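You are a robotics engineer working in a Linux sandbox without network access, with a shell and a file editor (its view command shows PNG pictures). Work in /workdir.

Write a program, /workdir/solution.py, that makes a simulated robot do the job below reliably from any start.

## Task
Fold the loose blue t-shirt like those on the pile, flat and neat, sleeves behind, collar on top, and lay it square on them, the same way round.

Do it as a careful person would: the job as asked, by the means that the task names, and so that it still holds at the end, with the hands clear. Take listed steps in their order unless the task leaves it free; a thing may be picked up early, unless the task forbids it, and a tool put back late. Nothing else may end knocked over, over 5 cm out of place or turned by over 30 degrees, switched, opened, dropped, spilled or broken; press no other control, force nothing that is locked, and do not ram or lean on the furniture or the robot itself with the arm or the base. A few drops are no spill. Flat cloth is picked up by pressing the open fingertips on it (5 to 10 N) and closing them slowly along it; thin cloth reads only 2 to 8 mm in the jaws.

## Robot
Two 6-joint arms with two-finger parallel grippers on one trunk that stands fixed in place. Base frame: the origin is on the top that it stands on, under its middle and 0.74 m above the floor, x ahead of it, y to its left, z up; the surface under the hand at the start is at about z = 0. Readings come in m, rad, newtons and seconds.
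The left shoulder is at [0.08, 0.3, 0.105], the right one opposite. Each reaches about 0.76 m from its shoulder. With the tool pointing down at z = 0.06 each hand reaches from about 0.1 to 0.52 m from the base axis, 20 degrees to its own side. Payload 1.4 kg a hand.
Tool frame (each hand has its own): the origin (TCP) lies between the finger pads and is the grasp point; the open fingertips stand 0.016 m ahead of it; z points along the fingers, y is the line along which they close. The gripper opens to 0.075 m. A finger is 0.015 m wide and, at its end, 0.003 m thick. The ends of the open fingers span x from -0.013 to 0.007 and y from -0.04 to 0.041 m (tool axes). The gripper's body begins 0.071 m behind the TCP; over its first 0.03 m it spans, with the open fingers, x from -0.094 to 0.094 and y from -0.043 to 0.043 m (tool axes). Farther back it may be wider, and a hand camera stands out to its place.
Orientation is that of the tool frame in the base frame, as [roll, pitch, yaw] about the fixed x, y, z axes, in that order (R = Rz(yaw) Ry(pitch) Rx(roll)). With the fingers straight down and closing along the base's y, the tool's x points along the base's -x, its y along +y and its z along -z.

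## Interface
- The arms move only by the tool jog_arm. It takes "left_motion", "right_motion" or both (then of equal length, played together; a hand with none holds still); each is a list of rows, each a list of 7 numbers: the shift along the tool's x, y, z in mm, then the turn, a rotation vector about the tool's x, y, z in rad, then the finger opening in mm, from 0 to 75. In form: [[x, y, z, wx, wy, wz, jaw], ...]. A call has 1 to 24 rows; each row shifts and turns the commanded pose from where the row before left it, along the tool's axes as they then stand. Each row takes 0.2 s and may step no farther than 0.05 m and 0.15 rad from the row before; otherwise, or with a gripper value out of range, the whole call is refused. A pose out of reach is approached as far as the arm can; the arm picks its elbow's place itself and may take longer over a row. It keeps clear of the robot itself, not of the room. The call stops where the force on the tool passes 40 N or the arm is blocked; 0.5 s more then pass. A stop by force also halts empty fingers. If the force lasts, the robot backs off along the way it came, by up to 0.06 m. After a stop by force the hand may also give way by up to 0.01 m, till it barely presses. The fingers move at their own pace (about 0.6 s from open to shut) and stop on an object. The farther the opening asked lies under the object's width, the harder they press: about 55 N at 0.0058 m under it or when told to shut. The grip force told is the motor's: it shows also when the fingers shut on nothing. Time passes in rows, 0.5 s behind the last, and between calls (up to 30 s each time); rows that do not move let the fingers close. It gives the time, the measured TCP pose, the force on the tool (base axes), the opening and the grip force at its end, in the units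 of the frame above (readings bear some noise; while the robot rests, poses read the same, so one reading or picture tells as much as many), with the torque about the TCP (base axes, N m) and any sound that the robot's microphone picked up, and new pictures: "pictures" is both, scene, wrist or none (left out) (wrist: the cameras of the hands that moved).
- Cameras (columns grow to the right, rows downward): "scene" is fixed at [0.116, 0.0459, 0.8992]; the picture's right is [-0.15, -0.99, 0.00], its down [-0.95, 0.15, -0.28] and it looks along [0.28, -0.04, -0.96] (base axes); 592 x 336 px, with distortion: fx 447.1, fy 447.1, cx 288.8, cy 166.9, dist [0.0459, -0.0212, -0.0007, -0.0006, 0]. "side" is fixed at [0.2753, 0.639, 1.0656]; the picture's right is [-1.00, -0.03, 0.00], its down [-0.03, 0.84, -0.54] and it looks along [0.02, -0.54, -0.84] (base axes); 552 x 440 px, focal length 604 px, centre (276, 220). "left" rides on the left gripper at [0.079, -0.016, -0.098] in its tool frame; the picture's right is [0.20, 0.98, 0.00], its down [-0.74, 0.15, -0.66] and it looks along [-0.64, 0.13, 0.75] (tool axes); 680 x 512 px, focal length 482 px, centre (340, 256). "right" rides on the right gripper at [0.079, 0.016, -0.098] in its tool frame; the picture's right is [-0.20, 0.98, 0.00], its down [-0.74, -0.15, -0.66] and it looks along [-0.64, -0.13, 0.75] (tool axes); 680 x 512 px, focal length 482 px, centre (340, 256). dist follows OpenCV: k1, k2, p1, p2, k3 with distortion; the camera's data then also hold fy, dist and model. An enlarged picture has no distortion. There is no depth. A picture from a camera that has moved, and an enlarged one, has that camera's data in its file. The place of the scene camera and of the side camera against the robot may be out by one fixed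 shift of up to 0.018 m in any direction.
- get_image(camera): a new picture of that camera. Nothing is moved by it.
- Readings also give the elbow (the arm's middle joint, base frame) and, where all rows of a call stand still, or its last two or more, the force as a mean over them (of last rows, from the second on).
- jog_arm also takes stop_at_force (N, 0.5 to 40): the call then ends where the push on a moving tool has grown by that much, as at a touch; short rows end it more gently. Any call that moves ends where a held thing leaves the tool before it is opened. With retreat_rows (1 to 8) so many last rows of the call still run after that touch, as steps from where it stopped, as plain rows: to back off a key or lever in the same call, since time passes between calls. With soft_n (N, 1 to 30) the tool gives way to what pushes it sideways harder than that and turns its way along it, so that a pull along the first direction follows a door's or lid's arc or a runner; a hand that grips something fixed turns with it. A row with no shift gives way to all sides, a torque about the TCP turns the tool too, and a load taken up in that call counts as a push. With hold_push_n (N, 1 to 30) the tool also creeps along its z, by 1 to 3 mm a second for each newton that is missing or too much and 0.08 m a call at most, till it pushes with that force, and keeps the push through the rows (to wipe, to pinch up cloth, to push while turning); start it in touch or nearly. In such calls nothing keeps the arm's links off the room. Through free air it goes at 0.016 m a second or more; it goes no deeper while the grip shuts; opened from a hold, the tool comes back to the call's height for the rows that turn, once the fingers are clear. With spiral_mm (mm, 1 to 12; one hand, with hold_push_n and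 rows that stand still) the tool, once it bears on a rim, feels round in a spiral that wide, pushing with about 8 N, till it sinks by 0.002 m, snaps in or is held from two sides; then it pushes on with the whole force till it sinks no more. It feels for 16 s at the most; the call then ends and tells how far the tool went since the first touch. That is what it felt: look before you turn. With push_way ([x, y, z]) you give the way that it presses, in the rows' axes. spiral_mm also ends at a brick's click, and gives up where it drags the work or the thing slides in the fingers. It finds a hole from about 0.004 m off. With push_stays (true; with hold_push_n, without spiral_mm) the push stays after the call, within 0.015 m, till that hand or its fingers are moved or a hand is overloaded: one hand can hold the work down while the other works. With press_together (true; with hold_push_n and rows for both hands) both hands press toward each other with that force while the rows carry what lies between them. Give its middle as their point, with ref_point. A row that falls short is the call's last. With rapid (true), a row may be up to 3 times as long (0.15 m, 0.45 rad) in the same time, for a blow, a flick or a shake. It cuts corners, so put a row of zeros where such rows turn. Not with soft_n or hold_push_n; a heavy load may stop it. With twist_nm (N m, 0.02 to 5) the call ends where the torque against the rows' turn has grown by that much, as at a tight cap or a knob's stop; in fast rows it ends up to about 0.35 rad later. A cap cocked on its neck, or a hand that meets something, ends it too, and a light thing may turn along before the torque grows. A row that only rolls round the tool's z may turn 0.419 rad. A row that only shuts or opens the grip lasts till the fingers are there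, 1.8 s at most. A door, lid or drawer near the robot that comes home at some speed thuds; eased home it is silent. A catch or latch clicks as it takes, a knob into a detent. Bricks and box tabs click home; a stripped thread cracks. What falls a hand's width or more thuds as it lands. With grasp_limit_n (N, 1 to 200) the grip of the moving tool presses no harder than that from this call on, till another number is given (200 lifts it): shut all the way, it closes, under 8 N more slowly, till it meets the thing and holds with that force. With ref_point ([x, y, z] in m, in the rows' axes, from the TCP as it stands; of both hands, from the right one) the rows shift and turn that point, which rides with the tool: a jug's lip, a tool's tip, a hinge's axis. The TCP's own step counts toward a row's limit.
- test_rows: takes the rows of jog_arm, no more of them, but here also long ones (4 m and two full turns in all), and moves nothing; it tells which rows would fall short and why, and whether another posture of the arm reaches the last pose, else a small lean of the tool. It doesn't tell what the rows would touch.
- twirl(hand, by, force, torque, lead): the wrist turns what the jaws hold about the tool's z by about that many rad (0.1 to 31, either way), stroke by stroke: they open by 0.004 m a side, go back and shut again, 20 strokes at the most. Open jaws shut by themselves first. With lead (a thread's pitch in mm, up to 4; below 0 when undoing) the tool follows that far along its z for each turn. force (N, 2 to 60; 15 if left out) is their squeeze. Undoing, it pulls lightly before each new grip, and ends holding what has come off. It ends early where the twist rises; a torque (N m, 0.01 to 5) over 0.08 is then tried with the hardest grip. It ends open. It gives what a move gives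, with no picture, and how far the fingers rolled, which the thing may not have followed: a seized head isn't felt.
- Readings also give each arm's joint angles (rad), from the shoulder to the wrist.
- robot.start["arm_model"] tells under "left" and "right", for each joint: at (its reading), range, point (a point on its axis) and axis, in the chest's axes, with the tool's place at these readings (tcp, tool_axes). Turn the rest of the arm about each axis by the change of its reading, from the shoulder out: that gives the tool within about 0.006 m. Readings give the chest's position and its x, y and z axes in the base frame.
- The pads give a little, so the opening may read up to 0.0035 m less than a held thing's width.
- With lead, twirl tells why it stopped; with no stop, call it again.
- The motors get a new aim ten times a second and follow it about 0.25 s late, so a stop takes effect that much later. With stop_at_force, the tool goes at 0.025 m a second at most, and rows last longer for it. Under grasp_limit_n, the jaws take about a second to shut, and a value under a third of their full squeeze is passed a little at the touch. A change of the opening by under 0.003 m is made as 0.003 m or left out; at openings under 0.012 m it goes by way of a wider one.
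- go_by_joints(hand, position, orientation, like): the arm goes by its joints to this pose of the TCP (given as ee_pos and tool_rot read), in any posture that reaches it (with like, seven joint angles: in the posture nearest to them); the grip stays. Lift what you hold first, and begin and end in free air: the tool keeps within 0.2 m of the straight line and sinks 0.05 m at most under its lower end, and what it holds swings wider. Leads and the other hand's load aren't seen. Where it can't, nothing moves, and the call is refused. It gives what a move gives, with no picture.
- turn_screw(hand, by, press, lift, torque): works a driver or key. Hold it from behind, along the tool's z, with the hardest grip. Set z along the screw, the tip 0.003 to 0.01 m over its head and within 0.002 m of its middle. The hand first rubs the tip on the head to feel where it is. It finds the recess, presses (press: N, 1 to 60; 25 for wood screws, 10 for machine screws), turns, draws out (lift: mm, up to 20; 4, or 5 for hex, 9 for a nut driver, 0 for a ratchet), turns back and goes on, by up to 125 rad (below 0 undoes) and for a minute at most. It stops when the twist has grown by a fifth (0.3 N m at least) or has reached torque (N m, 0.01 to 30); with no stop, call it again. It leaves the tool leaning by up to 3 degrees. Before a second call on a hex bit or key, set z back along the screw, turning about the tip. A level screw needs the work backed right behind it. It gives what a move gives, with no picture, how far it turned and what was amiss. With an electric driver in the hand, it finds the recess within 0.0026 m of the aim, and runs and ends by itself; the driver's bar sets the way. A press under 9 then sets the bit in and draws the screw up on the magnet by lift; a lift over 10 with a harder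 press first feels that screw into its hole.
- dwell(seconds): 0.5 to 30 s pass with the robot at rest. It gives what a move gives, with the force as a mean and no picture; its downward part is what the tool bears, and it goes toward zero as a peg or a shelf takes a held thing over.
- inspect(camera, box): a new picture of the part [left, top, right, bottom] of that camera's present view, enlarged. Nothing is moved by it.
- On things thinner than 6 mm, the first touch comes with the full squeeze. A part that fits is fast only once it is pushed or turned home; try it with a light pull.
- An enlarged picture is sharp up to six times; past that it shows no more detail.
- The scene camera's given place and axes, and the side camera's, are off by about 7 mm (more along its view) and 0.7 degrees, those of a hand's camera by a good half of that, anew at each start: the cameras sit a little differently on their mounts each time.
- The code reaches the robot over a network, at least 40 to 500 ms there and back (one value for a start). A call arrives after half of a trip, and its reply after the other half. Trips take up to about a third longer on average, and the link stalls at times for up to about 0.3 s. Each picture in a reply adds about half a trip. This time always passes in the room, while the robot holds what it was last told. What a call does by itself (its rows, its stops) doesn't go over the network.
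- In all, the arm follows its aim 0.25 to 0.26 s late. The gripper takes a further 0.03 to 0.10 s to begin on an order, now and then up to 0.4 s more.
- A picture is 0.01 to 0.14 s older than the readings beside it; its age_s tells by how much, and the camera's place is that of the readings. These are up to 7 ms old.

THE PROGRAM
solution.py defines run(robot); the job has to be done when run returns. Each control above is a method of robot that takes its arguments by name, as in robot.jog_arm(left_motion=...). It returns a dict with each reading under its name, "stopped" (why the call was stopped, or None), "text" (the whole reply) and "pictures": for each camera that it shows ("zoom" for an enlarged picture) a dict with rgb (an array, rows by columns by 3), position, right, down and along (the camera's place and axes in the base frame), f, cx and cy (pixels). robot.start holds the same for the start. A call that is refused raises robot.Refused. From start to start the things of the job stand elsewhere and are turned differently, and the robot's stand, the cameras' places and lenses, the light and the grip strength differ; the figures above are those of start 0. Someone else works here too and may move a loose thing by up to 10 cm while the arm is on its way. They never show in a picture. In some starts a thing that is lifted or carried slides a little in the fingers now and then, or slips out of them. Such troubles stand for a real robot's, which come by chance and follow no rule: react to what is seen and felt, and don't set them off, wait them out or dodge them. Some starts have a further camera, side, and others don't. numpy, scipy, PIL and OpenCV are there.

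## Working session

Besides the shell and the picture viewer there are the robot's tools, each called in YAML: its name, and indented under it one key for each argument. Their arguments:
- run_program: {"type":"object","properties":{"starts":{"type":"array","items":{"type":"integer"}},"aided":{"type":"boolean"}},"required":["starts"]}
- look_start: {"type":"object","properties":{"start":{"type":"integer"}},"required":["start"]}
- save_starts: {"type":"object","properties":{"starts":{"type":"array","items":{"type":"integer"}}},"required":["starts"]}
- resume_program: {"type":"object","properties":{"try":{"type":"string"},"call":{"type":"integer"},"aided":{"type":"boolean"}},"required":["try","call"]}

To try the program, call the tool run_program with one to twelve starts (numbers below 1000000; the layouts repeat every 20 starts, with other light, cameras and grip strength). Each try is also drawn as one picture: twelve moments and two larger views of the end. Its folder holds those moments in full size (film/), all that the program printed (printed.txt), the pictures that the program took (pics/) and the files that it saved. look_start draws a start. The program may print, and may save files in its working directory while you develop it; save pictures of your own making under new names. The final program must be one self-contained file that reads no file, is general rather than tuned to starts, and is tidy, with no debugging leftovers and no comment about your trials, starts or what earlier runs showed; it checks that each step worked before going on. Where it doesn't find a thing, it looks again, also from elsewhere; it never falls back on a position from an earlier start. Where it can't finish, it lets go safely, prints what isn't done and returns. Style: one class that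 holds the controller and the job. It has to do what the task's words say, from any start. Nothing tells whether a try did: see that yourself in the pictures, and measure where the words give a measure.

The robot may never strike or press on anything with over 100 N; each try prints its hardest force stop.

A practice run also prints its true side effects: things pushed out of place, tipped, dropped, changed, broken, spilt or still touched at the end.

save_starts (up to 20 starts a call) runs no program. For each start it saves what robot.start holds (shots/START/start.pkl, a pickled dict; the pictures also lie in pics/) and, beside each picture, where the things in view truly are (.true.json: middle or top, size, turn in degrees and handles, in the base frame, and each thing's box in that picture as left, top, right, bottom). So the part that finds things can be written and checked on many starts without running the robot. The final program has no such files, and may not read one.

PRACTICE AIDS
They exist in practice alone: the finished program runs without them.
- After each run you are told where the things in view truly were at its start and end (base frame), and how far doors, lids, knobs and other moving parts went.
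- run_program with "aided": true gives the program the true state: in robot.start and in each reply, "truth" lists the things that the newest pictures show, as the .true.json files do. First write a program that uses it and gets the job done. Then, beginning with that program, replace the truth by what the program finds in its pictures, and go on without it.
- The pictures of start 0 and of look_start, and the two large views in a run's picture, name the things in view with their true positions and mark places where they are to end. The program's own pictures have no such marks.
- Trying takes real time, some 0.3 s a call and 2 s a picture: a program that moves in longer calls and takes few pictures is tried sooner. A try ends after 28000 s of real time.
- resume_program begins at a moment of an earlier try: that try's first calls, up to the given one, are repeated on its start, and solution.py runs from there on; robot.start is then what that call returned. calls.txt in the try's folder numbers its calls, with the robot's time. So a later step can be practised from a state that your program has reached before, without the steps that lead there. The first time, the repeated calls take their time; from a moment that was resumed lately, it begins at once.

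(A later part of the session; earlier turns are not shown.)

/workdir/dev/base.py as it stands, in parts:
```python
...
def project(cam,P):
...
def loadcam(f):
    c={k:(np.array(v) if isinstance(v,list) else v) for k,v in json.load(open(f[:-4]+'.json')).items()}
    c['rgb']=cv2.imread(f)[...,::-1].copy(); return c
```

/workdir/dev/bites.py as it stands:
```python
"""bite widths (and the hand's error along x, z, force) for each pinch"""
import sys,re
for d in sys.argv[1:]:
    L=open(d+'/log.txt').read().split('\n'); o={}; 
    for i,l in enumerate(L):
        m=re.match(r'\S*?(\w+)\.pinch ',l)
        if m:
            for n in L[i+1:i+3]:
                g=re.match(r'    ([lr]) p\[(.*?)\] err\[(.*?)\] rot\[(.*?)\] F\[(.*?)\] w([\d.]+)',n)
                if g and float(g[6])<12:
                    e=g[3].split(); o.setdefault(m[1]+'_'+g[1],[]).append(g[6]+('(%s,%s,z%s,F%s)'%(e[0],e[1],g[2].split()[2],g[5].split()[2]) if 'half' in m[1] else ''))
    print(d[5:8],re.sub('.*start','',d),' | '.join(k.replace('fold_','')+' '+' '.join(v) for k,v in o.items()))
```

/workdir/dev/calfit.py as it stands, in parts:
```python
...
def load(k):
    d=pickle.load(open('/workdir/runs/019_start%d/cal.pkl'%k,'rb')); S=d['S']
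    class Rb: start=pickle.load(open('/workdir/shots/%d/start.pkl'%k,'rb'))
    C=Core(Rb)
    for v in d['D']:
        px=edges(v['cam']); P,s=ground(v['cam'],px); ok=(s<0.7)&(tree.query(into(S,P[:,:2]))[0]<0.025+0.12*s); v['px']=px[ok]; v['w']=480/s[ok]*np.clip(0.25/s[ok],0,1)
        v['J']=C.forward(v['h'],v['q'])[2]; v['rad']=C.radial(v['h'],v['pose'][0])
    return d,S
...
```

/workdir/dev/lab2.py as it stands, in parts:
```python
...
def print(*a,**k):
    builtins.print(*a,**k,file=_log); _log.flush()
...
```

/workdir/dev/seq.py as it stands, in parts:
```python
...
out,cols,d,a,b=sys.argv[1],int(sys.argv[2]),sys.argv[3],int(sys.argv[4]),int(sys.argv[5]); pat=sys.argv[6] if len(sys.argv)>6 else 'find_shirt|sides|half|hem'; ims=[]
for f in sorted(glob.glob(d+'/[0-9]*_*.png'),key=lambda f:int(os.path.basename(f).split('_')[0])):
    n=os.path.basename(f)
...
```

run_program:
  starts: [160,161,163,164,166,167,170,171,172,174,178,179]
  aided: true

```text
start 160: the program ran to its end; ended at 335 s after 138 calls; force stops 0; side effects: none; picture: runs/027_start160/film.png
truly, at the start (base frame, m): blue t-shirt middle [0.364, 0.051, 0.002], its own corners (two of the hem, then the upper outer ends) [[0.141, -0.126, 0.002], [0.125, 0.207, 0.002], [0.467, 0.309, 0.003], [0.491, -0.195, 0.003]], the middle of its top edge [0.567, 0.061, 0.002], 100% lying open; folded blue t-shirt middle [0.236, 0.496, 0.031], turned -62.0 degrees; folded blue t-shirt middle [0.239, 0.484, 0.01], turned -64.0 degrees
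truly, at the end (base frame, m): blue t-shirt middle [0.227, 0.496, 0.054], its own corners (two of the hem, then the upper outer ends) [[0.285, 0.592, 0.048], [0.341, 0.466, 0.046], [0.255, 0.503, 0.046], [0.23, 0.496, 0.046]], the middle of its top edge [0.319, 0.552, 0.049], 29% lying open; folded blue t-shirt middle [0.236, 0.495, 0.031], turned -62.0 degrees; folded blue t-shirt middle [0.239, 0.484, 0.01], turned -64.0 degrees

start 161: the program ran to its end; ended at 318 s after 142 calls; force stops 0; side effects: none; picture: runs/027_start161/film.png
truly, at the start (base frame, m): blue t-shirt middle [0.369, -0.043, 0.002], its own corners (two of the hem, then the upper outer ends) [[0.165, -0.242, 0.002], [0.115, 0.087, 0.002], [0.445, 0.224, 0.003], [0.52, -0.275, 0.003]], the middle of its top edge [0.57, -0.013, 0.002], 100% lying open; folded blue t-shirt middle [0.235, 0.492, 0.031], turned -84.0 degrees; folded blue t-shirt middle [0.237, 0.488, 0.01], turned -87.0 degrees
truly, at the end (base frame, m): blue t-shirt middle [0.225, 0.491, 0.055], its own corners (two of the hem, then the upper outer ends) [[0.305, 0.557, 0.047], [0.319, 0.421, 0.048], [0.258, 0.526, 0.054], [0.23, 0.474, 0.047]], the middle of its top edge [0.33, 0.51, 0.046], 26% lying open; folded blue t-shirt middle [0.234, 0.494, 0.031], turned -83.0 degrees; folded blue t-shirt middle [0.237, 0.488, 0.01], turned -86.0 degrees

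start 163: the program ran to its end; ended at 303 s after 135 calls; force stops 0; side effects: none; picture: runs/027_start163/film.png
truly, at the start (base frame, m): blue t-shirt middle [0.305, 0.012, 0.002], its own corners (two of the hem, then the upper outer ends) [[0.124, -0.209, 0.002], [0.038, 0.112, 0.002], [0.35, 0.285, 0.003], [0.481, -0.202, 0.003]], the middle of its top edge [0.501, 0.064, 0.002], 100% lying open; folded blue t-shirt middle [0.277, 0.518, 0.031], turned -85.0 degrees; folded blue t-shirt middle [0.279, 0.513, 0.01], turned -87.0 degrees
truly, at the end (base frame, m): blue t-shirt middle [0.273, 0.521, 0.054], its own corners (two of the hem, then the upper outer ends) [[0.351, 0.593, 0.048], [0.376, 0.456, 0.047], [0.312, 0.564, 0.058], [0.271, 0.503, 0.046]], the middle of its top edge [0.379, 0.538, 0.044], 28% lying open; folded blue t-shirt middle [0.277, 0.519, 0.031], turned -85.0 degrees; folded blue t-shirt middle [0.279, 0.513, 0.01], turned -87.0 degrees

start 164: the program ran to its end; ended at 319 s after 145 calls; force stops 0; side effects: none; picture: runs/027_start164/film.png
truly, at the start (base frame, m): blue t-shirt middle [0.329, -0.058, 0.002], its own corners (two of the hem, then the upper outer ends) [[0.153, -0.283, 0.002], [0.06, 0.037, 0.002], [0.369, 0.216, 0.003], [0.509, -0.269, 0.003]], the middle of its top edge [0.524, -0.002, 0.002], 100% lying open; folded blue t-shirt middle [0.317, 0.372, 0.031], turned -115.0 degrees; folded blue t-shirt middle [0.31, 0.37, 0.01], turned -118.0 degrees
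truly, at the end (base frame, m): blue t-shirt middle [0.309, 0.374, 0.056], its own corners (two of the hem, then the upper outer ends) [[0.411, 0.346, 0.048], [0.328, 0.268, 0.055], [0.35, 0.37, 0.049], [0.293, 0.389, 0.047]], the middle of its top edge [0.408, 0.344, 0.064], 27% lying open; folded blue t-shirt middle [0.316, 0.371, 0.031], turned -115.0 degrees; folded blue t-shirt middle [0.31, 0.37, 0.01], turned -118.0 degrees

start 166: the program ran to its end; ended at 293 s after 142 calls; force stops 0; side effects: none; picture: runs/027_start166/film.png
truly, at the start (base frame, m): blue t-shirt middle [0.337, -0.035, 0.002], its own corners (two of the hem, then the upper outer ends) [[0.08, -0.158, 0.002], [0.139, 0.17, 0.002], [0.495, 0.193, 0.003], [0.405, -0.304, 0.003]], the middle of its top edge [0.537, -0.071, 0.002], 100% lying open; folded blue t-shirt middle [0.297, 0.416, 0.031], turned -104.0 degrees; folded blue t-shirt middle [0.293, 0.407, 0.01], turned -107.0 degrees
truly, at the end (base frame, m): blue t-shirt middle [0.292, 0.411, 0.056], its own corners (two of the hem, then the upper outer ends) [[0.388, 0.447, 0.048], [0.34, 0.313, 0.049], [0.339, 0.437, 0.047], [0.304, 0.479, 0.052]], the middle of its top edge [0.399, 0.394, 0.043], 26% lying open; folded blue t-shirt middle [0.297, 0.416, 0.031], turned -104.0 degrees; folded blue t-shirt middle [0.293, 0.407, 0.01], turned -107.0 degrees

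start 167: the program ran to its end; ended at 263 s after 130 calls; force stops 0; side effects: none; picture: runs/027_start167/film.png
truly, at the start (base frame, m): blue t-shirt middle [0.378, 0.01, 0.002], its own corners (two of the hem, then the upper outer ends) [[0.202, -0.215, 0.002], [0.109, 0.105, 0.002], [0.418, 0.284, 0.003], [0.558, -0.201, 0.003]], the middle of its top edge [0.573, 0.066, 0.002], 100% lying open; folded blue t-shirt middle [0.24, 0.534, 0.031], turned -61.0 degrees; folded blue t-shirt middle [0.242, 0.523, 0.01], turned -64.0 degrees
truly, at the end (base frame, m): blue t-shirt middle [0.223, 0.541, 0.055], its own corners (two of the hem, then the upper outer ends) [[0.275, 0.641, 0.048], [0.34, 0.519, 0.047], [0.237, 0.593, 0.057], [0.231, 0.567, 0.046]], the middle of its top edge [0.305, 0.605, 0.05], 27% lying open; folded blue t-shirt middle [0.238, 0.536, 0.031], turned -60.0 degrees; folded blue t-shirt middle [0.242, 0.523, 0.01], turned -63.0 degrees

start 170: the program ran to its end; ended at 323 s after 143 calls; force stops 0; side effects: none; picture: runs/027_start170/film.png
truly, at the start (base frame, m): blue t-shirt middle [0.496, 0.056, 0.002], its own corners (two of the hem, then the upper outer ends) [[0.292, -0.144, 0.002], [0.242, 0.186, 0.002], [0.57, 0.321, 0.002], [0.648, -0.176, 0.003]], the middle of its top edge [0.697, 0.087, 0.002], 100% lying open; folded blue t-shirt middle [0.27, 0.468, 0.031], turned -122.0 degrees; folded blue t-shirt middle [0.263, 0.466, 0.01], turned -125.0 degrees
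truly, at the end (base frame, m): blue t-shirt middle [0.257, 0.484, 0.055], its own corners (two of the hem, then the upper outer ends) [[0.364, 0.474, 0.049], [0.286, 0.382, 0.047], [0.297, 0.484, 0.058], [0.279, 0.483, 0.046]], the middle of its top edge [0.357, 0.451, 0.048], 27% lying open; folded blue t-shirt middle [0.269, 0.469, 0.031], turned -122.0 degrees; folded blue t-shirt middle [0.262, 0.466, 0.01], turned -125.0 degrees

start 171: the program ran to its end; ended at 297 s after 130 calls; force stops 0; side effects: none; picture: runs/027_start171/film.png
truly, at the start (base frame, m): blue t-shirt middle [0.413, 0.043, 0.002], its own corners (two of the hem, then the upper outer ends) [[0.189, -0.133, 0.002], [0.175, 0.199, 0.002], [0.517, 0.3, 0.003], [0.539, -0.204, 0.003]], the middle of its top edge [0.616, 0.052, 0.002], 100% lying open; folded blue t-shirt middle [0.28, 0.39, 0.031], turned -75.0 degrees; folded blue t-shirt middle [0.282, 0.387, 0.01], turned -77.0 degrees
truly, at the end (base frame, m): blue t-shirt middle [0.271, 0.395, 0.056], its own corners (two of the hem, then the upper outer ends) [[0.328, 0.492, 0.048], [0.377, 0.344, 0.047], [0.296, 0.388, 0.047], [0.272, 0.425, 0.046]], the middle of its top edge [0.373, 0.435, 0.043], 27% lying open; folded blue t-shirt middle [0.279, 0.391, 0.031], turned -75.0 degrees; folded blue t-shirt middle [0.282, 0.387, 0.01], turned -77.0 degrees

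start 172: the program ran to its end; ended at 322 s after 142 calls; force stops 0; side effects: none; picture: runs/027_start172/film.png
truly, at the start (base frame, m): blue t-shirt middle [0.361, 0.033, 0.002], its own corners (two of the hem, then the upper outer ends) [[0.113, -0.108, 0.002], [0.148, 0.223, 0.002], [0.502, 0.272, 0.003], [0.449, -0.23, 0.003]], the middle of its top edge [0.563, 0.012, 0.002], 100% lying open; folded blue t-shirt middle [0.327, 0.524, 0.031], turned -60.0 degrees; folded blue t-shirt middle [0.329, 0.513, 0.01], turned -62.0 degrees
truly, at the end (base frame, m): blue t-shirt middle [0.32, 0.532, 0.056], its own corners (two of the hem, then the upper outer ends) [[0.367, 0.629, 0.048], [0.427, 0.516, 0.046], [0.367, 0.535, 0.047], [0.327, 0.56, 0.046]], the middle of its top edge [0.406, 0.591, 0.048], 26% lying open; folded blue t-shirt middle [0.327, 0.525, 0.031], turned -60.0 degrees; folded blue t-shirt middle [0.329, 0.514, 0.01], turned -62.0 degrees

start 174: the program ran to its end; ended at 280 s after 137 calls; force stops 0; side effects: none; picture: runs/027_start174/film.png
truly, at the start (base frame, m): blue t-shirt middle [0.372, -0.079, 0.002], its own corners (two of the hem, then the upper outer ends) [[0.145, -0.252, 0.002], [0.136, 0.081, 0.002], [0.48, 0.177, 0.003], [0.494, -0.328, 0.003]], the middle of its top edge [0.575, -0.073, 0.002], 100% lying open; folded blue t-shirt middle [0.259, 0.358, 0.031], turned -76.0 degrees; folded blue t-shirt middle [0.261, 0.356, 0.01], turned -79.0 degrees
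truly, at the end (base frame, m): blue t-shirt middle [0.25, 0.365, 0.055], its own corners (two of the hem, then the upper outer ends) [[0.313, 0.442, 0.048], [0.346, 0.312, 0.047], [0.282, 0.341, 0.046], [0.252, 0.412, 0.054]], the middle of its top edge [0.353, 0.4, 0.043], 27% lying open; folded blue t-shirt middle [0.259, 0.358, 0.031], turned -76.0 degrees; folded blue t-shirt middle [0.261, 0.356, 0.01], turned -79.0 degrees

start 178: the program ran to its end; ended at 282 s after 135 calls; force stops 0; side effects: none; picture: runs/027_start178/film.png
truly, at the start (base frame, m): blue t-shirt middle [0.309, 0.015, 0.002], its own corners (two of the hem, then the upper outer ends) [[0.08, -0.155, 0.002], [0.075, 0.178, 0.002], [0.42, 0.269, 0.003], [0.428, -0.235, 0.003]], the middle of its top edge [0.512, 0.018, 0.002], 100% lying open; folded blue t-shirt middle [0.237, 0.521, 0.031], turned -77.0 degrees; folded blue t-shirt middle [0.239, 0.519, 0.01], turned -79.0 degrees
truly, at the end (base frame, m): blue t-shirt middle [0.239, 0.523, 0.056], its own corners (two of the hem, then the upper outer ends) [[0.302, 0.602, 0.048], [0.337, 0.489, 0.047], [0.264, 0.563, 0.047], [0.22, 0.569, 0.059]], the middle of its top edge [0.336, 0.558, 0.044], 26% lying open; folded blue t-shirt middle [0.237, 0.522, 0.031], turned -76.0 degrees; folded blue t-shirt middle [0.239, 0.519, 0.01], turned -79.0 degrees

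start 179: the program ran to its end; ended at 279 s after 130 calls; force stops 0; side effects: none; picture: runs/027_start179/film.png
truly, at the start (base frame, m): blue t-shirt middle [0.37, -0.066, 0.002], its own corners (two of the hem, then the upper outer ends) [[0.187, -0.285, 0.002], [0.104, 0.037, 0.002], [0.418, 0.207, 0.003], [0.544, -0.282, 0.003]], the middle of its top edge [0.566, -0.016, 0.002], 100% lying open; folded blue t-shirt middle [0.256, 0.432, 0.031], turned -91.0 degrees; folded blue t-shirt middle [0.255, 0.422, 0.01], turned -93.0 degrees
truly, at the end (base frame, m): blue t-shirt middle [0.25, 0.437, 0.056], its own corners (two of the hem, then the upper outer ends) [[0.341, 0.479, 0.047], [0.338, 0.36, 0.047], [0.287, 0.473, 0.059], [0.239, 0.434, 0.046]], the middle of its top edge [0.356, 0.441, 0.048], 26% lying open; folded blue t-shirt middle [0.255, 0.434, 0.031], turned -90.0 degrees; folded blue t-shirt middle [0.255, 0.422, 0.01], turned -93.0 degrees
```

```bash
cd /workdir; python3 dev/ev.py runs/027_* | sed "s/{'inset': \([0-9.]*\).*/\1/"; python3 dev/bites.py runs/027_* | cut -d'|' -f3-; grep "STOP\|Not done\|Trace" runs/027_*/log.txt | cut -c1-200; for d in runs/027_*; do echo ${d: -3} $(grep "^off\|^strayed" $d/log.txt | sed 's/strayed//' | tr '\n' ' '); done; python3 dev/last.py dev/o2.png 6 runs/027_*
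```

```text
160 u -110..98 neck 99,-7 hem 92 75 v -113..94 mid -1 -9 rot -0.11 top 0.08 low 52 pile moved [0. 0.] 0.014
160 u -103..91 neck 100,11 hem 89 79 v -97..99 mid 3 1 rot -0.03 top 0.08 low 50 pile moved [-0. -1.] 0.014
161 u -116..83 neck 91,16 hem 75 70 v -76..108 mid -8 16 rot -0.00 top 0.086 low 48 pile moved [-1.  2.] 0.005
161 u -97..89 neck 97,4 hem 78 75 v -100..98 mid 5 -1 rot 0.06 top 0.086 low 46 pile moved [-1.  2.] 0.005
163 u -100..102 neck 103,10 hem 80 93 v -99..104 mid 6 2 rot 0.06 top 0.081 low 49 pile moved [0. 1.] 0.014
164 u -121..88 neck 92,-7 hem 96 53 v -103..84 mid -10 -10 rot -0.10 top 0.084 low 50 pile moved [0. 0.] 0.005
164 u -116..85 neck 95,14 hem 97 54 v -108..96 mid -6 -6 rot -0.07 top 0.079 low 53 pile moved [-0. -1.] 0.005
166 u -99..108 neck 104,3 hem 81 67 v -94..83 mid 7 -6 rot 0.01 top 0.079 low 45 pile moved [0. 0.] 0.014
167 u -103..89 neck 93,26 hem 85 80 v -86..107 mid -1 10 rot -0.00 top 0.082 low 45 pile moved [-1.  3.] 0.005
170 u -124..77 neck 79,14 hem 68 57 v -91..99 mid -18 4 rot 0.03 top 0.079 low 49 pile moved [-1.  1.] 0.005
170 u -118..81 neck 84,31 hem 78 61 v -84..114 mid -13 15 rot 0.06 top 0.078 low 54 pile moved [-1.  0.] 0.005
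171 u -112..91 neck 94,-7 hem 79 72 v -113..92 mid -4 -11 rot -0.08 top 0.085 low 42 pile moved [-1.  1.] 0.01
171 u -101..92 neck 102,18 hem 73 82 v -91..108 mid 5 9 rot 0.02 top 0.085 low 46 pile moved [-1.  1.] 0.01
172 u -90..116 neck 111,27 hem 91 97 v -73..112 mid 15 20 rot 0.05 top 0.082 low 56 pile moved [0. 0.] 0.014
172 u -103..99 neck 101,18 hem 87 82 v -84..104 mid 4 10 rot 0.01 top 0.078 low 54 pile moved [1. 1.] 0.014
174 u -116..95 neck 92,-4 hem 73 64 v -103..90 mid -8 -6 rot -0.08 top 0.087 low 46 pile moved [0. 0.] 0.01
174 u -107..97 neck 101,18 hem 73 73 v -83..105 mid 2 11 rot 0.01 top 0.082 low 48 pile moved [0. 0.] 0.01
178 u -92..107 neck 105,11 hem 82 89 v -86..94 mid 11 4 rot 0.06 top 0.084 low 58 pile moved [0. 1.] 0.014
179 u -103..90 neck 101,7 hem 86 83 v -92..96 mid 3 2 rot -0.01 top 0.08 low 48 pile moved [-1.  2.] 0.005
 take_shoulders_l 3.4 | take_shoulders_r 0.0 2.3 | drag_l 6.8 | tug_l 4.6
 take_shoulders_l 2.3 | take_shoulders_r 2.4 | drag_l 7.4 | tug_l 9.2
 take_shoulders_l 3.4 | take_shoulders_r 1.8 | drag_l 7.7
 take_shoulders_l 2.3 | take_shoulders_r 1.7 | drag_l 7.0 | tug_l 4.9
 take_shoulders_l 6.3 | take_shoulders_r 2.9 | drag_l 6.1
 take_shoulders_l 3.8 | take_shoulders_r 2.6 | drag_l 7.2
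 take_shoulders_l 3.2 | take_shoulders_r 2.7 | drag_l 4.6 | tug_l 4.4
 take_shoulders_l 3.5 | take_shoulders_r 2.6 | drag_l 8.7 | tug_l 4.1
 take_shoulders_l 3.0 | take_shoulders_r 2.7 | drag_l 6.8 | tug_l 7.2
 take_shoulders_l 3.2 | take_shoulders_r 2.9 | drag_l 8.6 | tug_l 6.8
 take_shoulders_l 7.4 | take_shoulders_r 2.9 | drag_l 6.5
 take_shoulders_l 4.2 | take_shoulders_r 1.9 | drag_l 8.0
160 0 0 0 0 0 0 off 0.018 0.019 off 0.005 0.016
161 0 0 0 0 0 0 0 off 0.017 0.026 off 0.009 0.015
163 0 0 0 0 0 0 0 0 off 0.006 0.014
164 0 0 0 0 0 0 0 0 off 0.031 0.016 off 0.014 0.013
166 0 0 0 0 0 0 0 0 off 0.013 0.009
167 0 0 0 0 0 0 0 off 0.014 0.021
170 0 0 0 0 0 0 0 0 off 0.016 0.009 off 0.013 0.023
171 0 0 0 0 0 0 off 0.018 0.017 off 0.005 0.016
172 0 0 0 0 0 0 0 off 0.018 0.021 off 0.005 0.014
174 0 0 0 0 0 0 0 off 0.016 0.014 off 0.01 0.015
178 0 0 0 0 0 0 0 0 off 0.013 0.01
179 0 0 0 0 0 0 0 0 off 0.004 0.011
```

View /workdir/dev/o2.png

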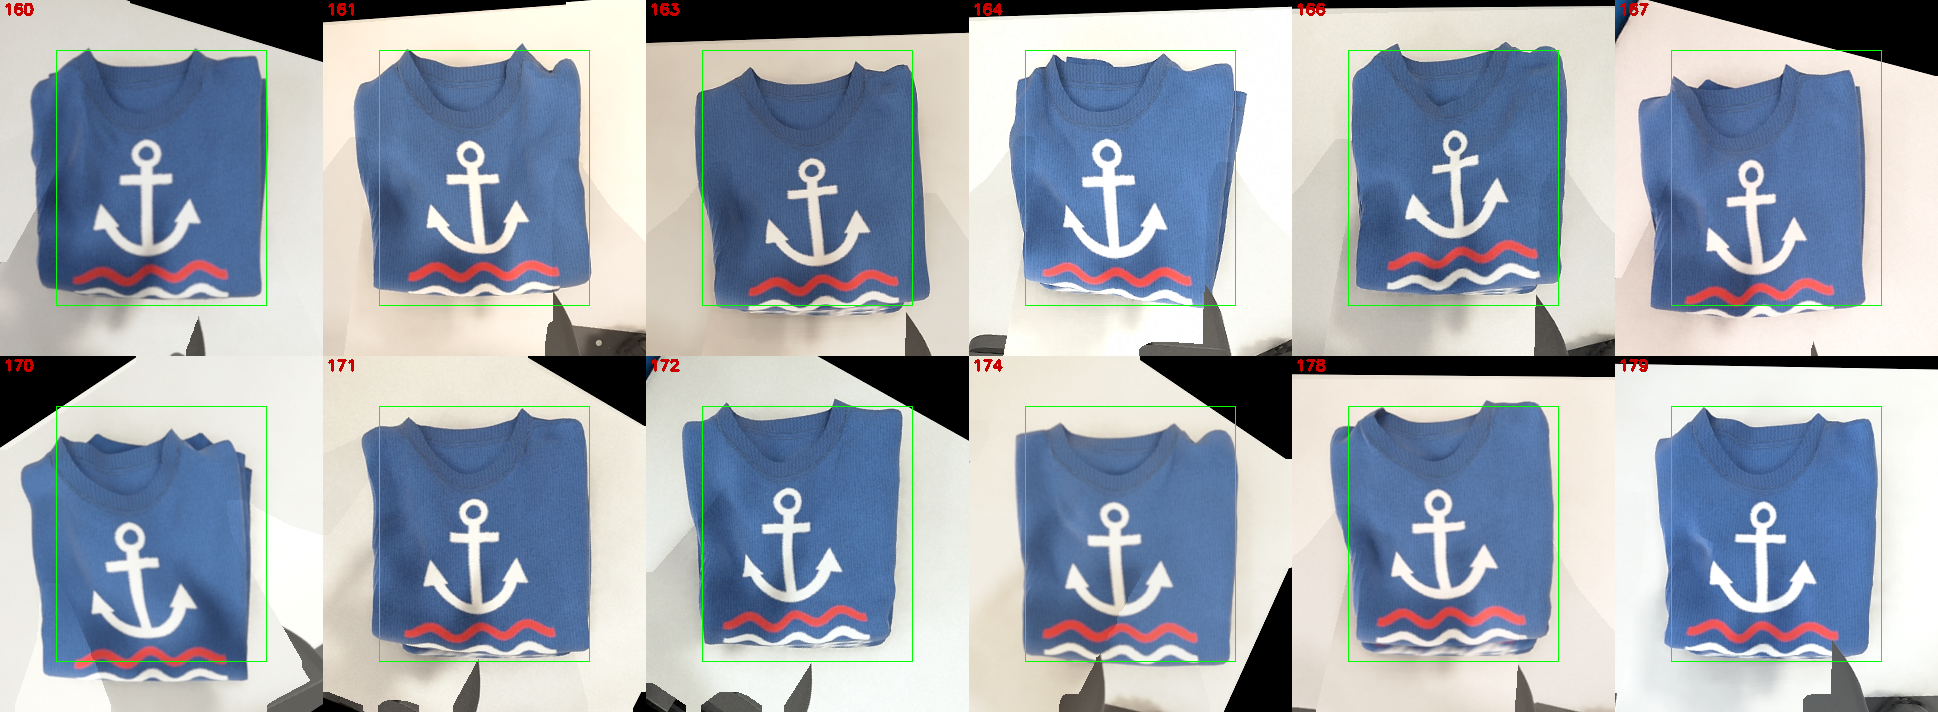

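```bash
cd /workdir && cat > dev/cmp.py <<'E'
"""program's estimates on the pile against the truth"""
import sys,re,ast,numpy as np
np.set_printoptions(precision=0,suppress=True,linewidth=200)
P=np.load('/workdir/dev/piles.npy'); A=[]
num=lambda s:[float(x) for x in re.findall(r'-?\d+\.?\d*(?:e-?\d+)?',s)]
for d in sys.argv[1:]:
    k=int(re.sub('.*start','',d))%20; L=open(d+'/log.txt').read().split('\n'); x,y,a=P[k]
    R=np.array([[np.cos(a),-np.sin(a)],[np.sin(a),np.cos(a)]]); f=lambda p:(np.array(p)[...,:2]-[x,y])@R*1000
    for i,l in enumerate(L):
        if l.startswith('folded '): e=num(l)
        if l.startswith('laid {'):
            t=ast.literal_eval(l[5:]); o=num(L[i-1]); c=f(t['corners']); n=f(t['neck']); m=f(t['centre'])
            top=c[c[:,0]>0].mean(0); low=c[c[:,0]<0].mean(0); rot=(top[1]-low[1])/(top[0]-low[0])
            pe=f(e[:2]); tu=(low[0]-8+n[0]+12)/2; tv=(c[:,1].min()+c[:,1].max())/2
            row=[*pe,1000*(e[2]-a),1000*e[3],1000*e[4],tu,tv,1000*rot,*m,1000*o[0]-tu,1000*o[1]-tv,1000*(o[2]-rot),500*(o[5]+o[7])-tv,500*(o[4]+o[6])-tu]; A.append(row)
            print(d[-3:],'pile err %4.0f %4.0f %4.0f size %3.0f %3.0f | true %4.0f %4.0f %4.0f centroid %4.0f %4.0f | print-true %4.0f %4.0f %4.0f | outline-true v %4.0f u %4.0f'%tuple(row))
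A=np.array(A); print(A.mean(0)); print(A.std(0))
E
python3 dev/cmp.py runs/027_*; python3 dev/cmp.py runs/026_* runs/027_* | tail -2;  I=2 python3 dev/last.py dev/o2.png 4 runs/027_start{160,161,164,170,171,172,174} runs/026_start145
```

```text
160 pile err   -1    6    2 size 223 188 | true    2   -9 -106 centroid   -8   -5 | print-true    2    8   86 | outline-true v    2 u    0
160 pile err   -1    6    2 size 223 188 | true    2   -0  -30 centroid   -8    4 | print-true    3   12   60 | outline-true v    4 u    3
161 pile err    3    9  -19 size 221 189 | true   -6   18   16 centroid  -16   17 | print-true    3    2   -6 | outline-true v   -2 u    2
161 pile err    3    9  -19 size 221 189 | true    2    1   79 centroid  -10    0 | print-true   -1    2   21 | outline-true v    1 u    2
163 pile err  -17   -8    7 size 219 186 | true    5    3   64 centroid   -4    3 | print-true   -0    1   26 | outline-true v    0 u    3
164 pile err    1    5  -21 size 221 188 | true   -3  -10 -104 centroid  -11   -8 | print-true    6    4   14 | outline-true v   -0 u    0
164 pile err    1    5  -21 size 221 188 | true   -3   -7  -67 centroid   -8   -2 | print-true    8   14   37 | outline-true v    5 u    0
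166 pile err    3    2   -8 size 222 188 | true    5   -6    8 centroid   -4   -6 | print-true    2    3   62 | outline-true v   -1 u    2
167 pile err  -12    8   20 size 222 187 | true   -3   15   15 centroid  -11   14 | print-true    1    2   75 | outline-true v   -0 u    2
170 pile err  -10    9   -8 size 223 189 | true  -17    5   26 centroid  -23   -0 | print-true    4    0   34 | outline-true v    0 u    6
170 pile err  -10    9   -8 size 223 189 | true  -14   15   64 centroid  -20    7 | print-true    5   -1    6 | outline-true v   -1 u    6
171 pile err   -5   -2    9 size 219 186 | true    0  -10  -80 centroid  -11   -7 | print-true    1    7   80 | outline-true v    2 u   -3
171 pile err   -5   -2    9 size 219 186 | true    5   10   22 centroid   -7    7 | print-true    1    2   38 | outline-true v   -1 u   -0
172 pile err    3    4   -2 size 220 186 | true   15   20   50 centroid    9   14 | print-true    2   -8   40 | outline-true v   -4 u   -0
172 pile err    3    4   -2 size 220 186 | true    3   11    7 centroid   -2   10 | print-true    3   -2   63 | outline-true v   -1 u    4
174 pile err  -13   -6    1 size 216 186 | true   -3   -6  -81 centroid  -11   -4 | print-true    1    6   81 | outline-true v   -2 u   -1
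174 pile err  -13   -6    1 size 216 186 | true    2   11    9 centroid   -7    9 | print-true   -0    4   81 | outline-true v   -1 u    1
178 pile err   -2    7    3 size 220 187 | true    9    5   73 centroid    2    1 | print-true    1   -0   47 | outline-true v   -1 u   -0
179 pile err   -5    5   -9 size 222 189 | true    3    6    9 centroid   -6    5 | print-true    3    1   31 | outline-true v   -0 u    3
[ -4.   3.  -3. 221. 187.   0.   4.  -1.  -8.   3.   2.   3.  46.  -0.   2.]
[ 6.  5. 11.  2.  1.  7.  9. 58.  7.  7.  2.  5. 27.  2.  2.]
[  4. -11.   0. 221. 190.   4.   4.   5.  -4.   4.   2.   3.  48.   1.   1.]
[27. 60. 15.  4.  5.  6.  8. 50.  6.  7.  2.  5. 29.  3.  2.]
```

View /workdir/dev/o2.png

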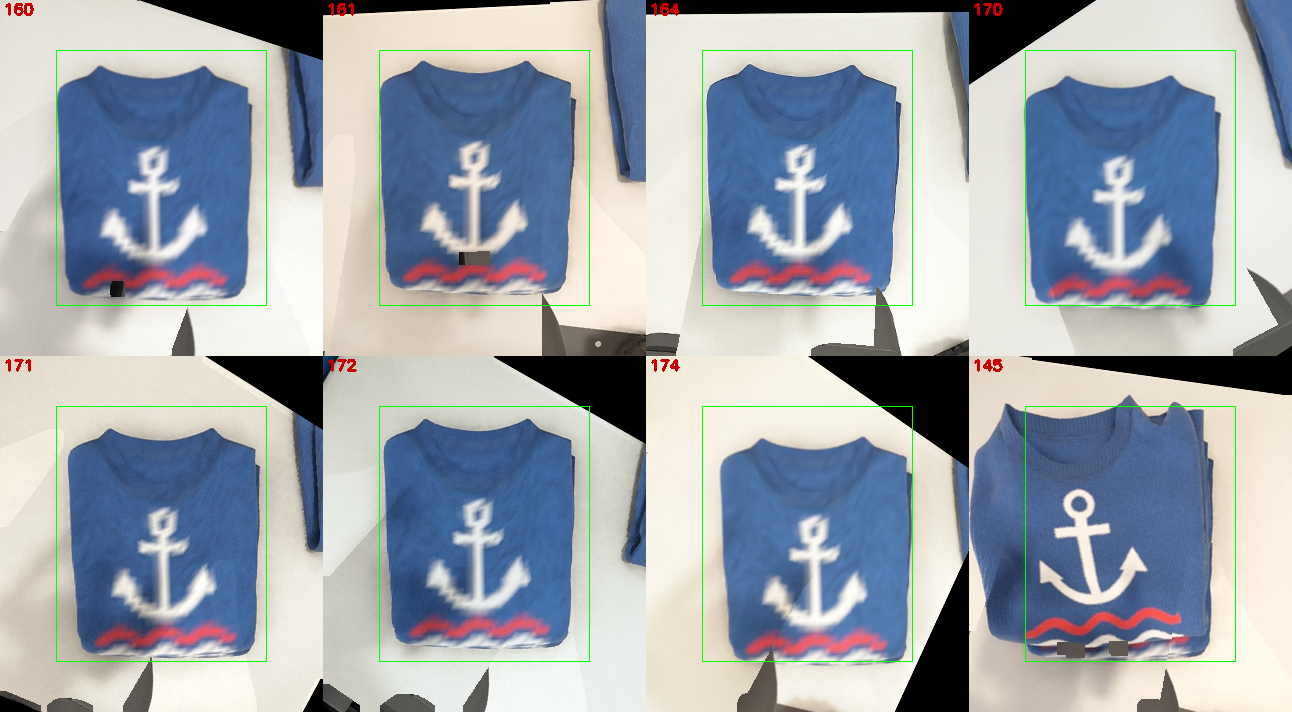

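```bash
cd /workdir && cat > dev/stage.py <<'E'
"""shape of the bundle at each stage, in its own frame"""
import sys,re,ast,numpy as np
np.set_printoptions(precision=0,suppress=True,linewidth=220)
T={}
for d in sys.argv[1:]:
    L=open(d+'/log.txt').read().split('\n'); o=d[-3:]
    for st in ('sides','half','staged','laid'):
        ls=[l for l in L if l.startswith(st+' {')]
        if not ls: continue
        t=ast.literal_eval((ls[0] if st=='laid' else ls[-1])[len(st)+1:]); c=np.array(t['corners'])[:,:2]; n=np.array(t['neck'])[:2]; oc=np.array(t['own_corners'])[:2,:2]
        i=np.argsort(np.linalg.norm(c-n,axis=1)); top,low=c[i[:2]],c[i[2:]]; a=top.mean(0)-low.mean(0); a/=np.linalg.norm(a); R=np.array([a,[-a[1],a[0]]]).T
        f=lambda p:(p-c.mean(0))@R*1000; top,low=f(top),f(low); top=top[np.argsort(-top[:,1])]; low=low[np.argsort(-low[:,1])]; h=f(oc); h=h[np.argsort(-h[:,1])]
        r=[f(n)[1],top[0,1]-top[1,1],low[0,1]-low[1,1],f(n)[0]-low[:,0].mean(),f(n)[0]-h[:,0].mean(),h[0,0]-h[1,0],h[:,1].mean(),low[0,0]-low[1,0],t['top_z']*1000]; T.setdefault(st,[]).append(r)
        o+=' | %4.0f w %3.0f %3.0f L %3.0f hem %3.0f %3.0f %3.0f sk %3.0f z %2.0f'%tuple(r) if st!='sides' else ' | %4.0f w %3.0f %3.0f'%tuple(r[:3])
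    print(o)
print('neck v, top w, low w, neck-low, neck-hem, hem skew, hem v, fold skew, z')
for k,v in T.items(): print(k,np.mean(v,0),np.std(v,0))
E
python3 dev/stage.py runs/027_*; python3 dev/stage.py runs/026_start14[0235789] runs/026_start15* | tail -4; cat > dev/ovs.py <<'E'
"""usage: ovs.py out cols runs: overhead pictures of the bundle just after the half fold and when staged, in the bundle's frame"""
import sys,glob,re,os; sys.path.insert(0,'/workdir/dev')
from base import *
out,cols=sys.argv[1],int(sys.argv[2]); ims=[]; RES=0.001
num=lambda s:[float(x) for x in re.findall(r'-?\d+\.?\d*(?:e-?\d+)?',s)]
for d in sys.argv[3:]:
    L=open(d+'/log.txt').read().split('\n'); fs=sorted(glob.glob(d+'/[0-9]*_*.png'),key=lambda f:int(os.path.basename(f).split('_')[0]))
    for st in os.environ.get('S','half,staged').split(','):
        i=max(i for i,l in enumerate(L) if l.startswith(st+' {')); x,y,a=num([l for l in L[:i] if l.startswith('folded ')][-1])[:3]
        j=max(i for i,f in enumerate(fs) if f.endswith(st+'.png')); V=[]
        for f in fs[j-2:j]:
            c=loadcam(f); u,v=np.meshgrid(np.arange(0.135,-0.135,-RES),np.arange(0.12,-0.12,-RES),indexing='ij')
            pts=np.stack([x+u*np.cos(a)-v*np.sin(a),y+u*np.sin(a)+v*np.cos(a),0*u+0.015],-1)
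            px=(project(c,pts.reshape(-1,3)).reshape(*u.shape,2)-0.5).astype(np.float32)
            V.append(cv2.remap(c['rgb'],px[...,0],px[...,1],cv2.INTER_LINEAR)[...,::-1].copy())
        im=(255*(np.maximum(*V)/255.)**0.7).astype(np.uint8); cv2.putText(im,d[-3:]+st,(3,14),0,0.5,(0,0,200),2); ims.append(im)
while len(ims)%cols: ims.append(ims[0]*0)
cv2.imwrite(out,np.vstack([np.hstack(ims[i:i+cols]) for i in range(0,len(ims),cols)]))
E
python3 dev/ovs.py dev/o.png 8 runs/027_*
```

```text
160 |    5 w 192 183 |   -2 w 173 187 L 201 hem  16  13  -1 sk  -3 z 42 |   -5 w 173 185 L 203 hem  16  13  -3 sk  -2 z 39 |   13 w 187 189 L 198 hem  14   3  -5 sk   2 z 80
161 |   -2 w 196 166 |   -6 w 169 182 L 202 hem  19  12  -8 sk   9 z 44 |   -5 w 173 179 L 203 hem  20  12  -8 sk   6 z 43 |   -0 w 184 184 L 196 hem  18   5 -18 sk  21 z 86
163 |    4 w 191 178 |   -7 w 179 186 L 210 hem  25   0  -2 sk  -2 z 41 |  -14 w 185 183 L 207 hem  20   2  -6 sk  -2 z 39 |    2 w 193 188 L 201 hem  17  -4  -9 sk   7 z 81
164 |   -4 w 191 147 |   -1 w 180 166 L 208 hem  19  23  -3 sk   0 z 41 |    2 w 167 165 L 199 hem  13  30 -12 sk   1 z 40 |   10 w 173 163 L 196 hem  15  31 -22 sk  19 z 84
166 |   -0 w 183 164 |    4 w 167 176 L 210 hem  36  18  -6 sk  -2 z 37 |    7 w 166 174 L 209 hem  36  19  -7 sk  -4 z 38 |    8 w 173 177 L 202 hem  31  15 -14 sk  -0 z 79
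167 |   -0 w 184 183 |    8 w 177 183 L 204 hem  18  16  -6 sk   1 z 47 |    3 w 179 181 L 201 hem  14  16  -5 sk  -2 z 46 |   16 w 193 182 L 192 hem  10   4  -7 sk   6 z 82
170 |   -1 w 183 171 |    1 w 168 176 L 206 hem  17  19  -4 sk   6 z 39 |   14 w 165 175 L 201 hem  11  20  -4 sk   1 z 36 |   10 w 190 176 L 195 hem  17  15 -14 sk  21 z 79
171 |    0 w 184 185 |    1 w 181 189 L 207 hem  22   6   4 sk  -1 z 45 |   -3 w 188 185 L 203 hem  20   8   4 sk  -0 z 41 |   10 w 196 188 L 190 hem  18  -5  -2 sk  17 z 85
172 |   -3 w 187 165 |    3 w 176 166 L 204 hem  22   7   2 sk -10 z 44 |    1 w 176 165 L 201 hem  21   8   2 sk -13 z 39 |    7 w 186 160 L 196 hem  17   0  -5 sk  -3 z 82
174 |   -1 w 183 171 |    3 w 171 175 L 204 hem  26  10  -5 sk   7 z 42 |   -0 w 179 173 L 207 hem  31   8  -4 sk   4 z 38 |    7 w 182 174 L 194 hem  22  -2  -8 sk  15 z 87
178 |   -0 w 183 162 |   -1 w 170 167 L 208 hem  23   1   5 sk  -1 z 44 |    2 w 175 161 L 204 hem  23  -0   9 sk  -8 z 40 |    4 w 176 163 L 196 hem  19  -0  -3 sk   8 z 84
179 |    3 w 189 162 |    0 w 165 170 L 201 hem  18  12 -13 sk  -3 z 51 |   -8 w 172 168 L 203 hem  18  11 -10 sk  -3 z 45 |    5 w 188 173 L 198 hem  16   2 -17 sk  10 z 80
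neck v, top w, low w, neck-low, neck-hem, hem skew, hem v, fold skew, z
sides [  0. 187. 170. 422. 413.  14.   2.   8.  27.] [ 2.  4. 11.  2.  3.  8.  4.  4.  1.]
half [  0. 173. 177. 205.  22.  11.  -3.  -0.  43.] [4. 5. 8. 3. 5. 7. 5. 5. 4.]
staged [ -0. 175. 174. 203.  20.  12.  -4.  -2.  40.] [7. 7. 8. 3. 7. 8. 6. 5. 3.]
laid [  8. 185. 176. 196.  18.   5. -10.  10.  82.] [ 4.  7. 10.  3.  5. 10.  6.  8.  3.]
sides [ -1. 186. 181. 420. 414.  13.   2.   7.  29.] [ 2.  4. 16.  5.  2.  9.  4.  6.  3.]
half [ -2. 179. 176. 201.  12.  12.  -3.   1.  43.] [ 4. 12.  5.  4.  8.  7.  4.  4.  4.]
staged [ -5. 183. 173. 200.  10.  11.  -3.   0.  43.] [ 4. 11.  6.  4.  9.  8.  4.  5.  4.]
laid [  8. 190. 177. 194.   9.   5.  -9.   8.  83.] [ 7. 11.  7.  5.  8.  8.  8.  7.  3.]
```

View /workdir/dev/o.png

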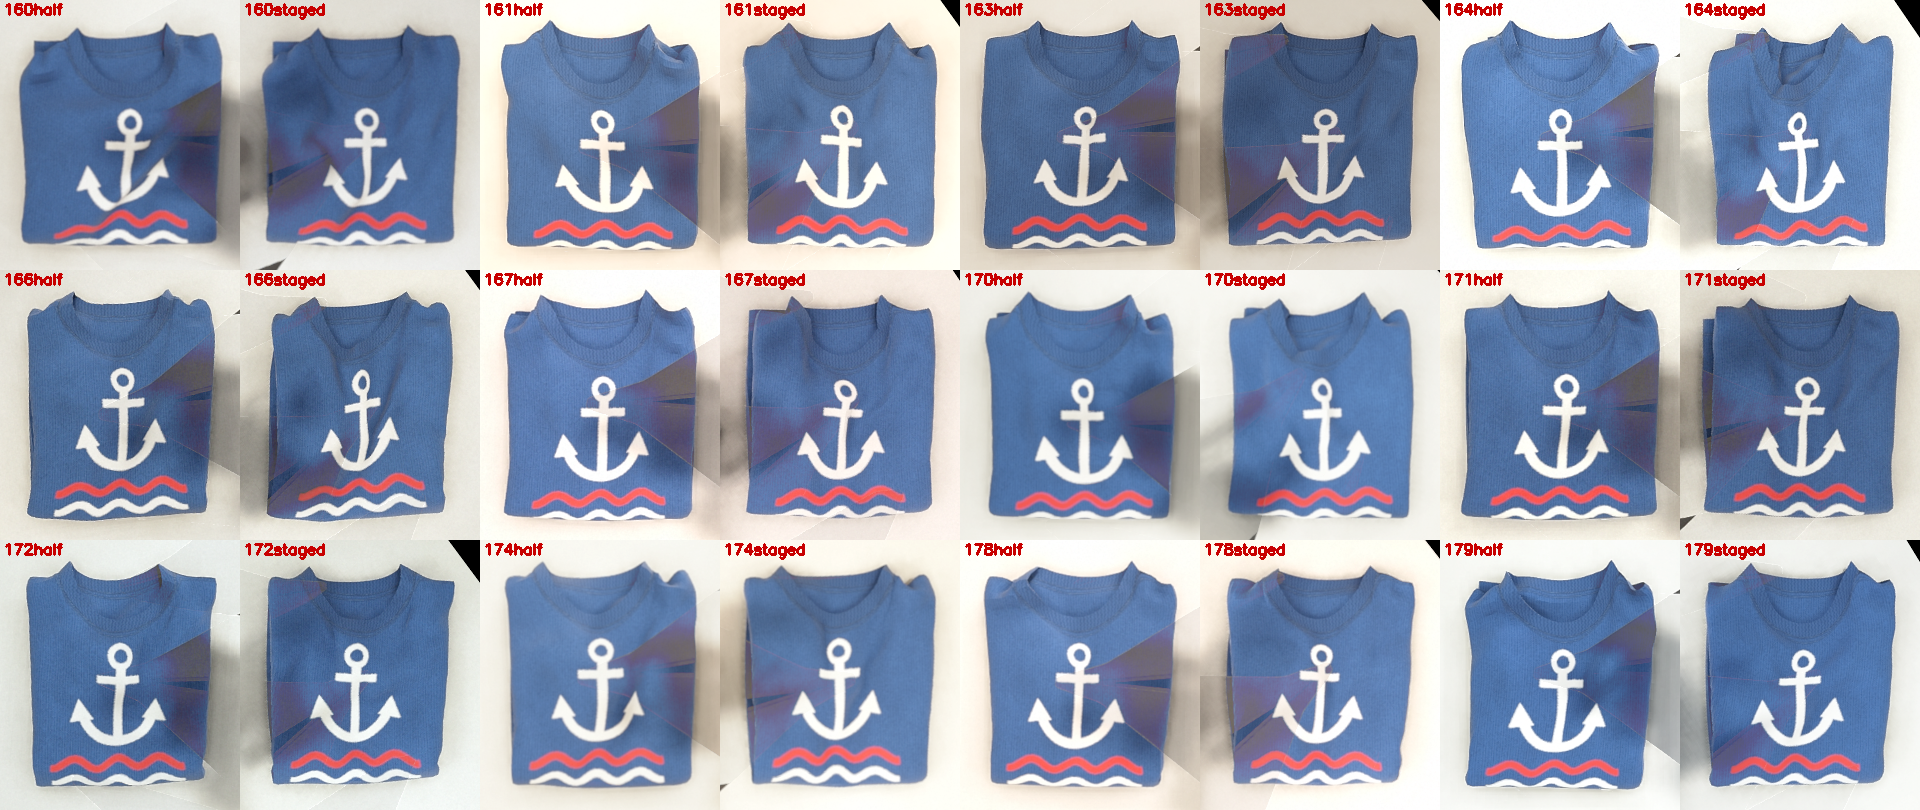

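```bash
cd /workdir && ls runs/027_start179/film; python3 -c "
import cv2
for d in ('179',):
    im=cv2.imread('runs/027_start%s/film.png'%d); print(im.shape)
"
```

```text
00_0s.png
01_19s.png
02_32s.png
03_59s.png
04_69s.png
05_88s.png
06_111s.png
07_132s.png
08_148s.png
09_178s.png
10_231s.png
11_279s.png
(1000, 1280, 3)
```

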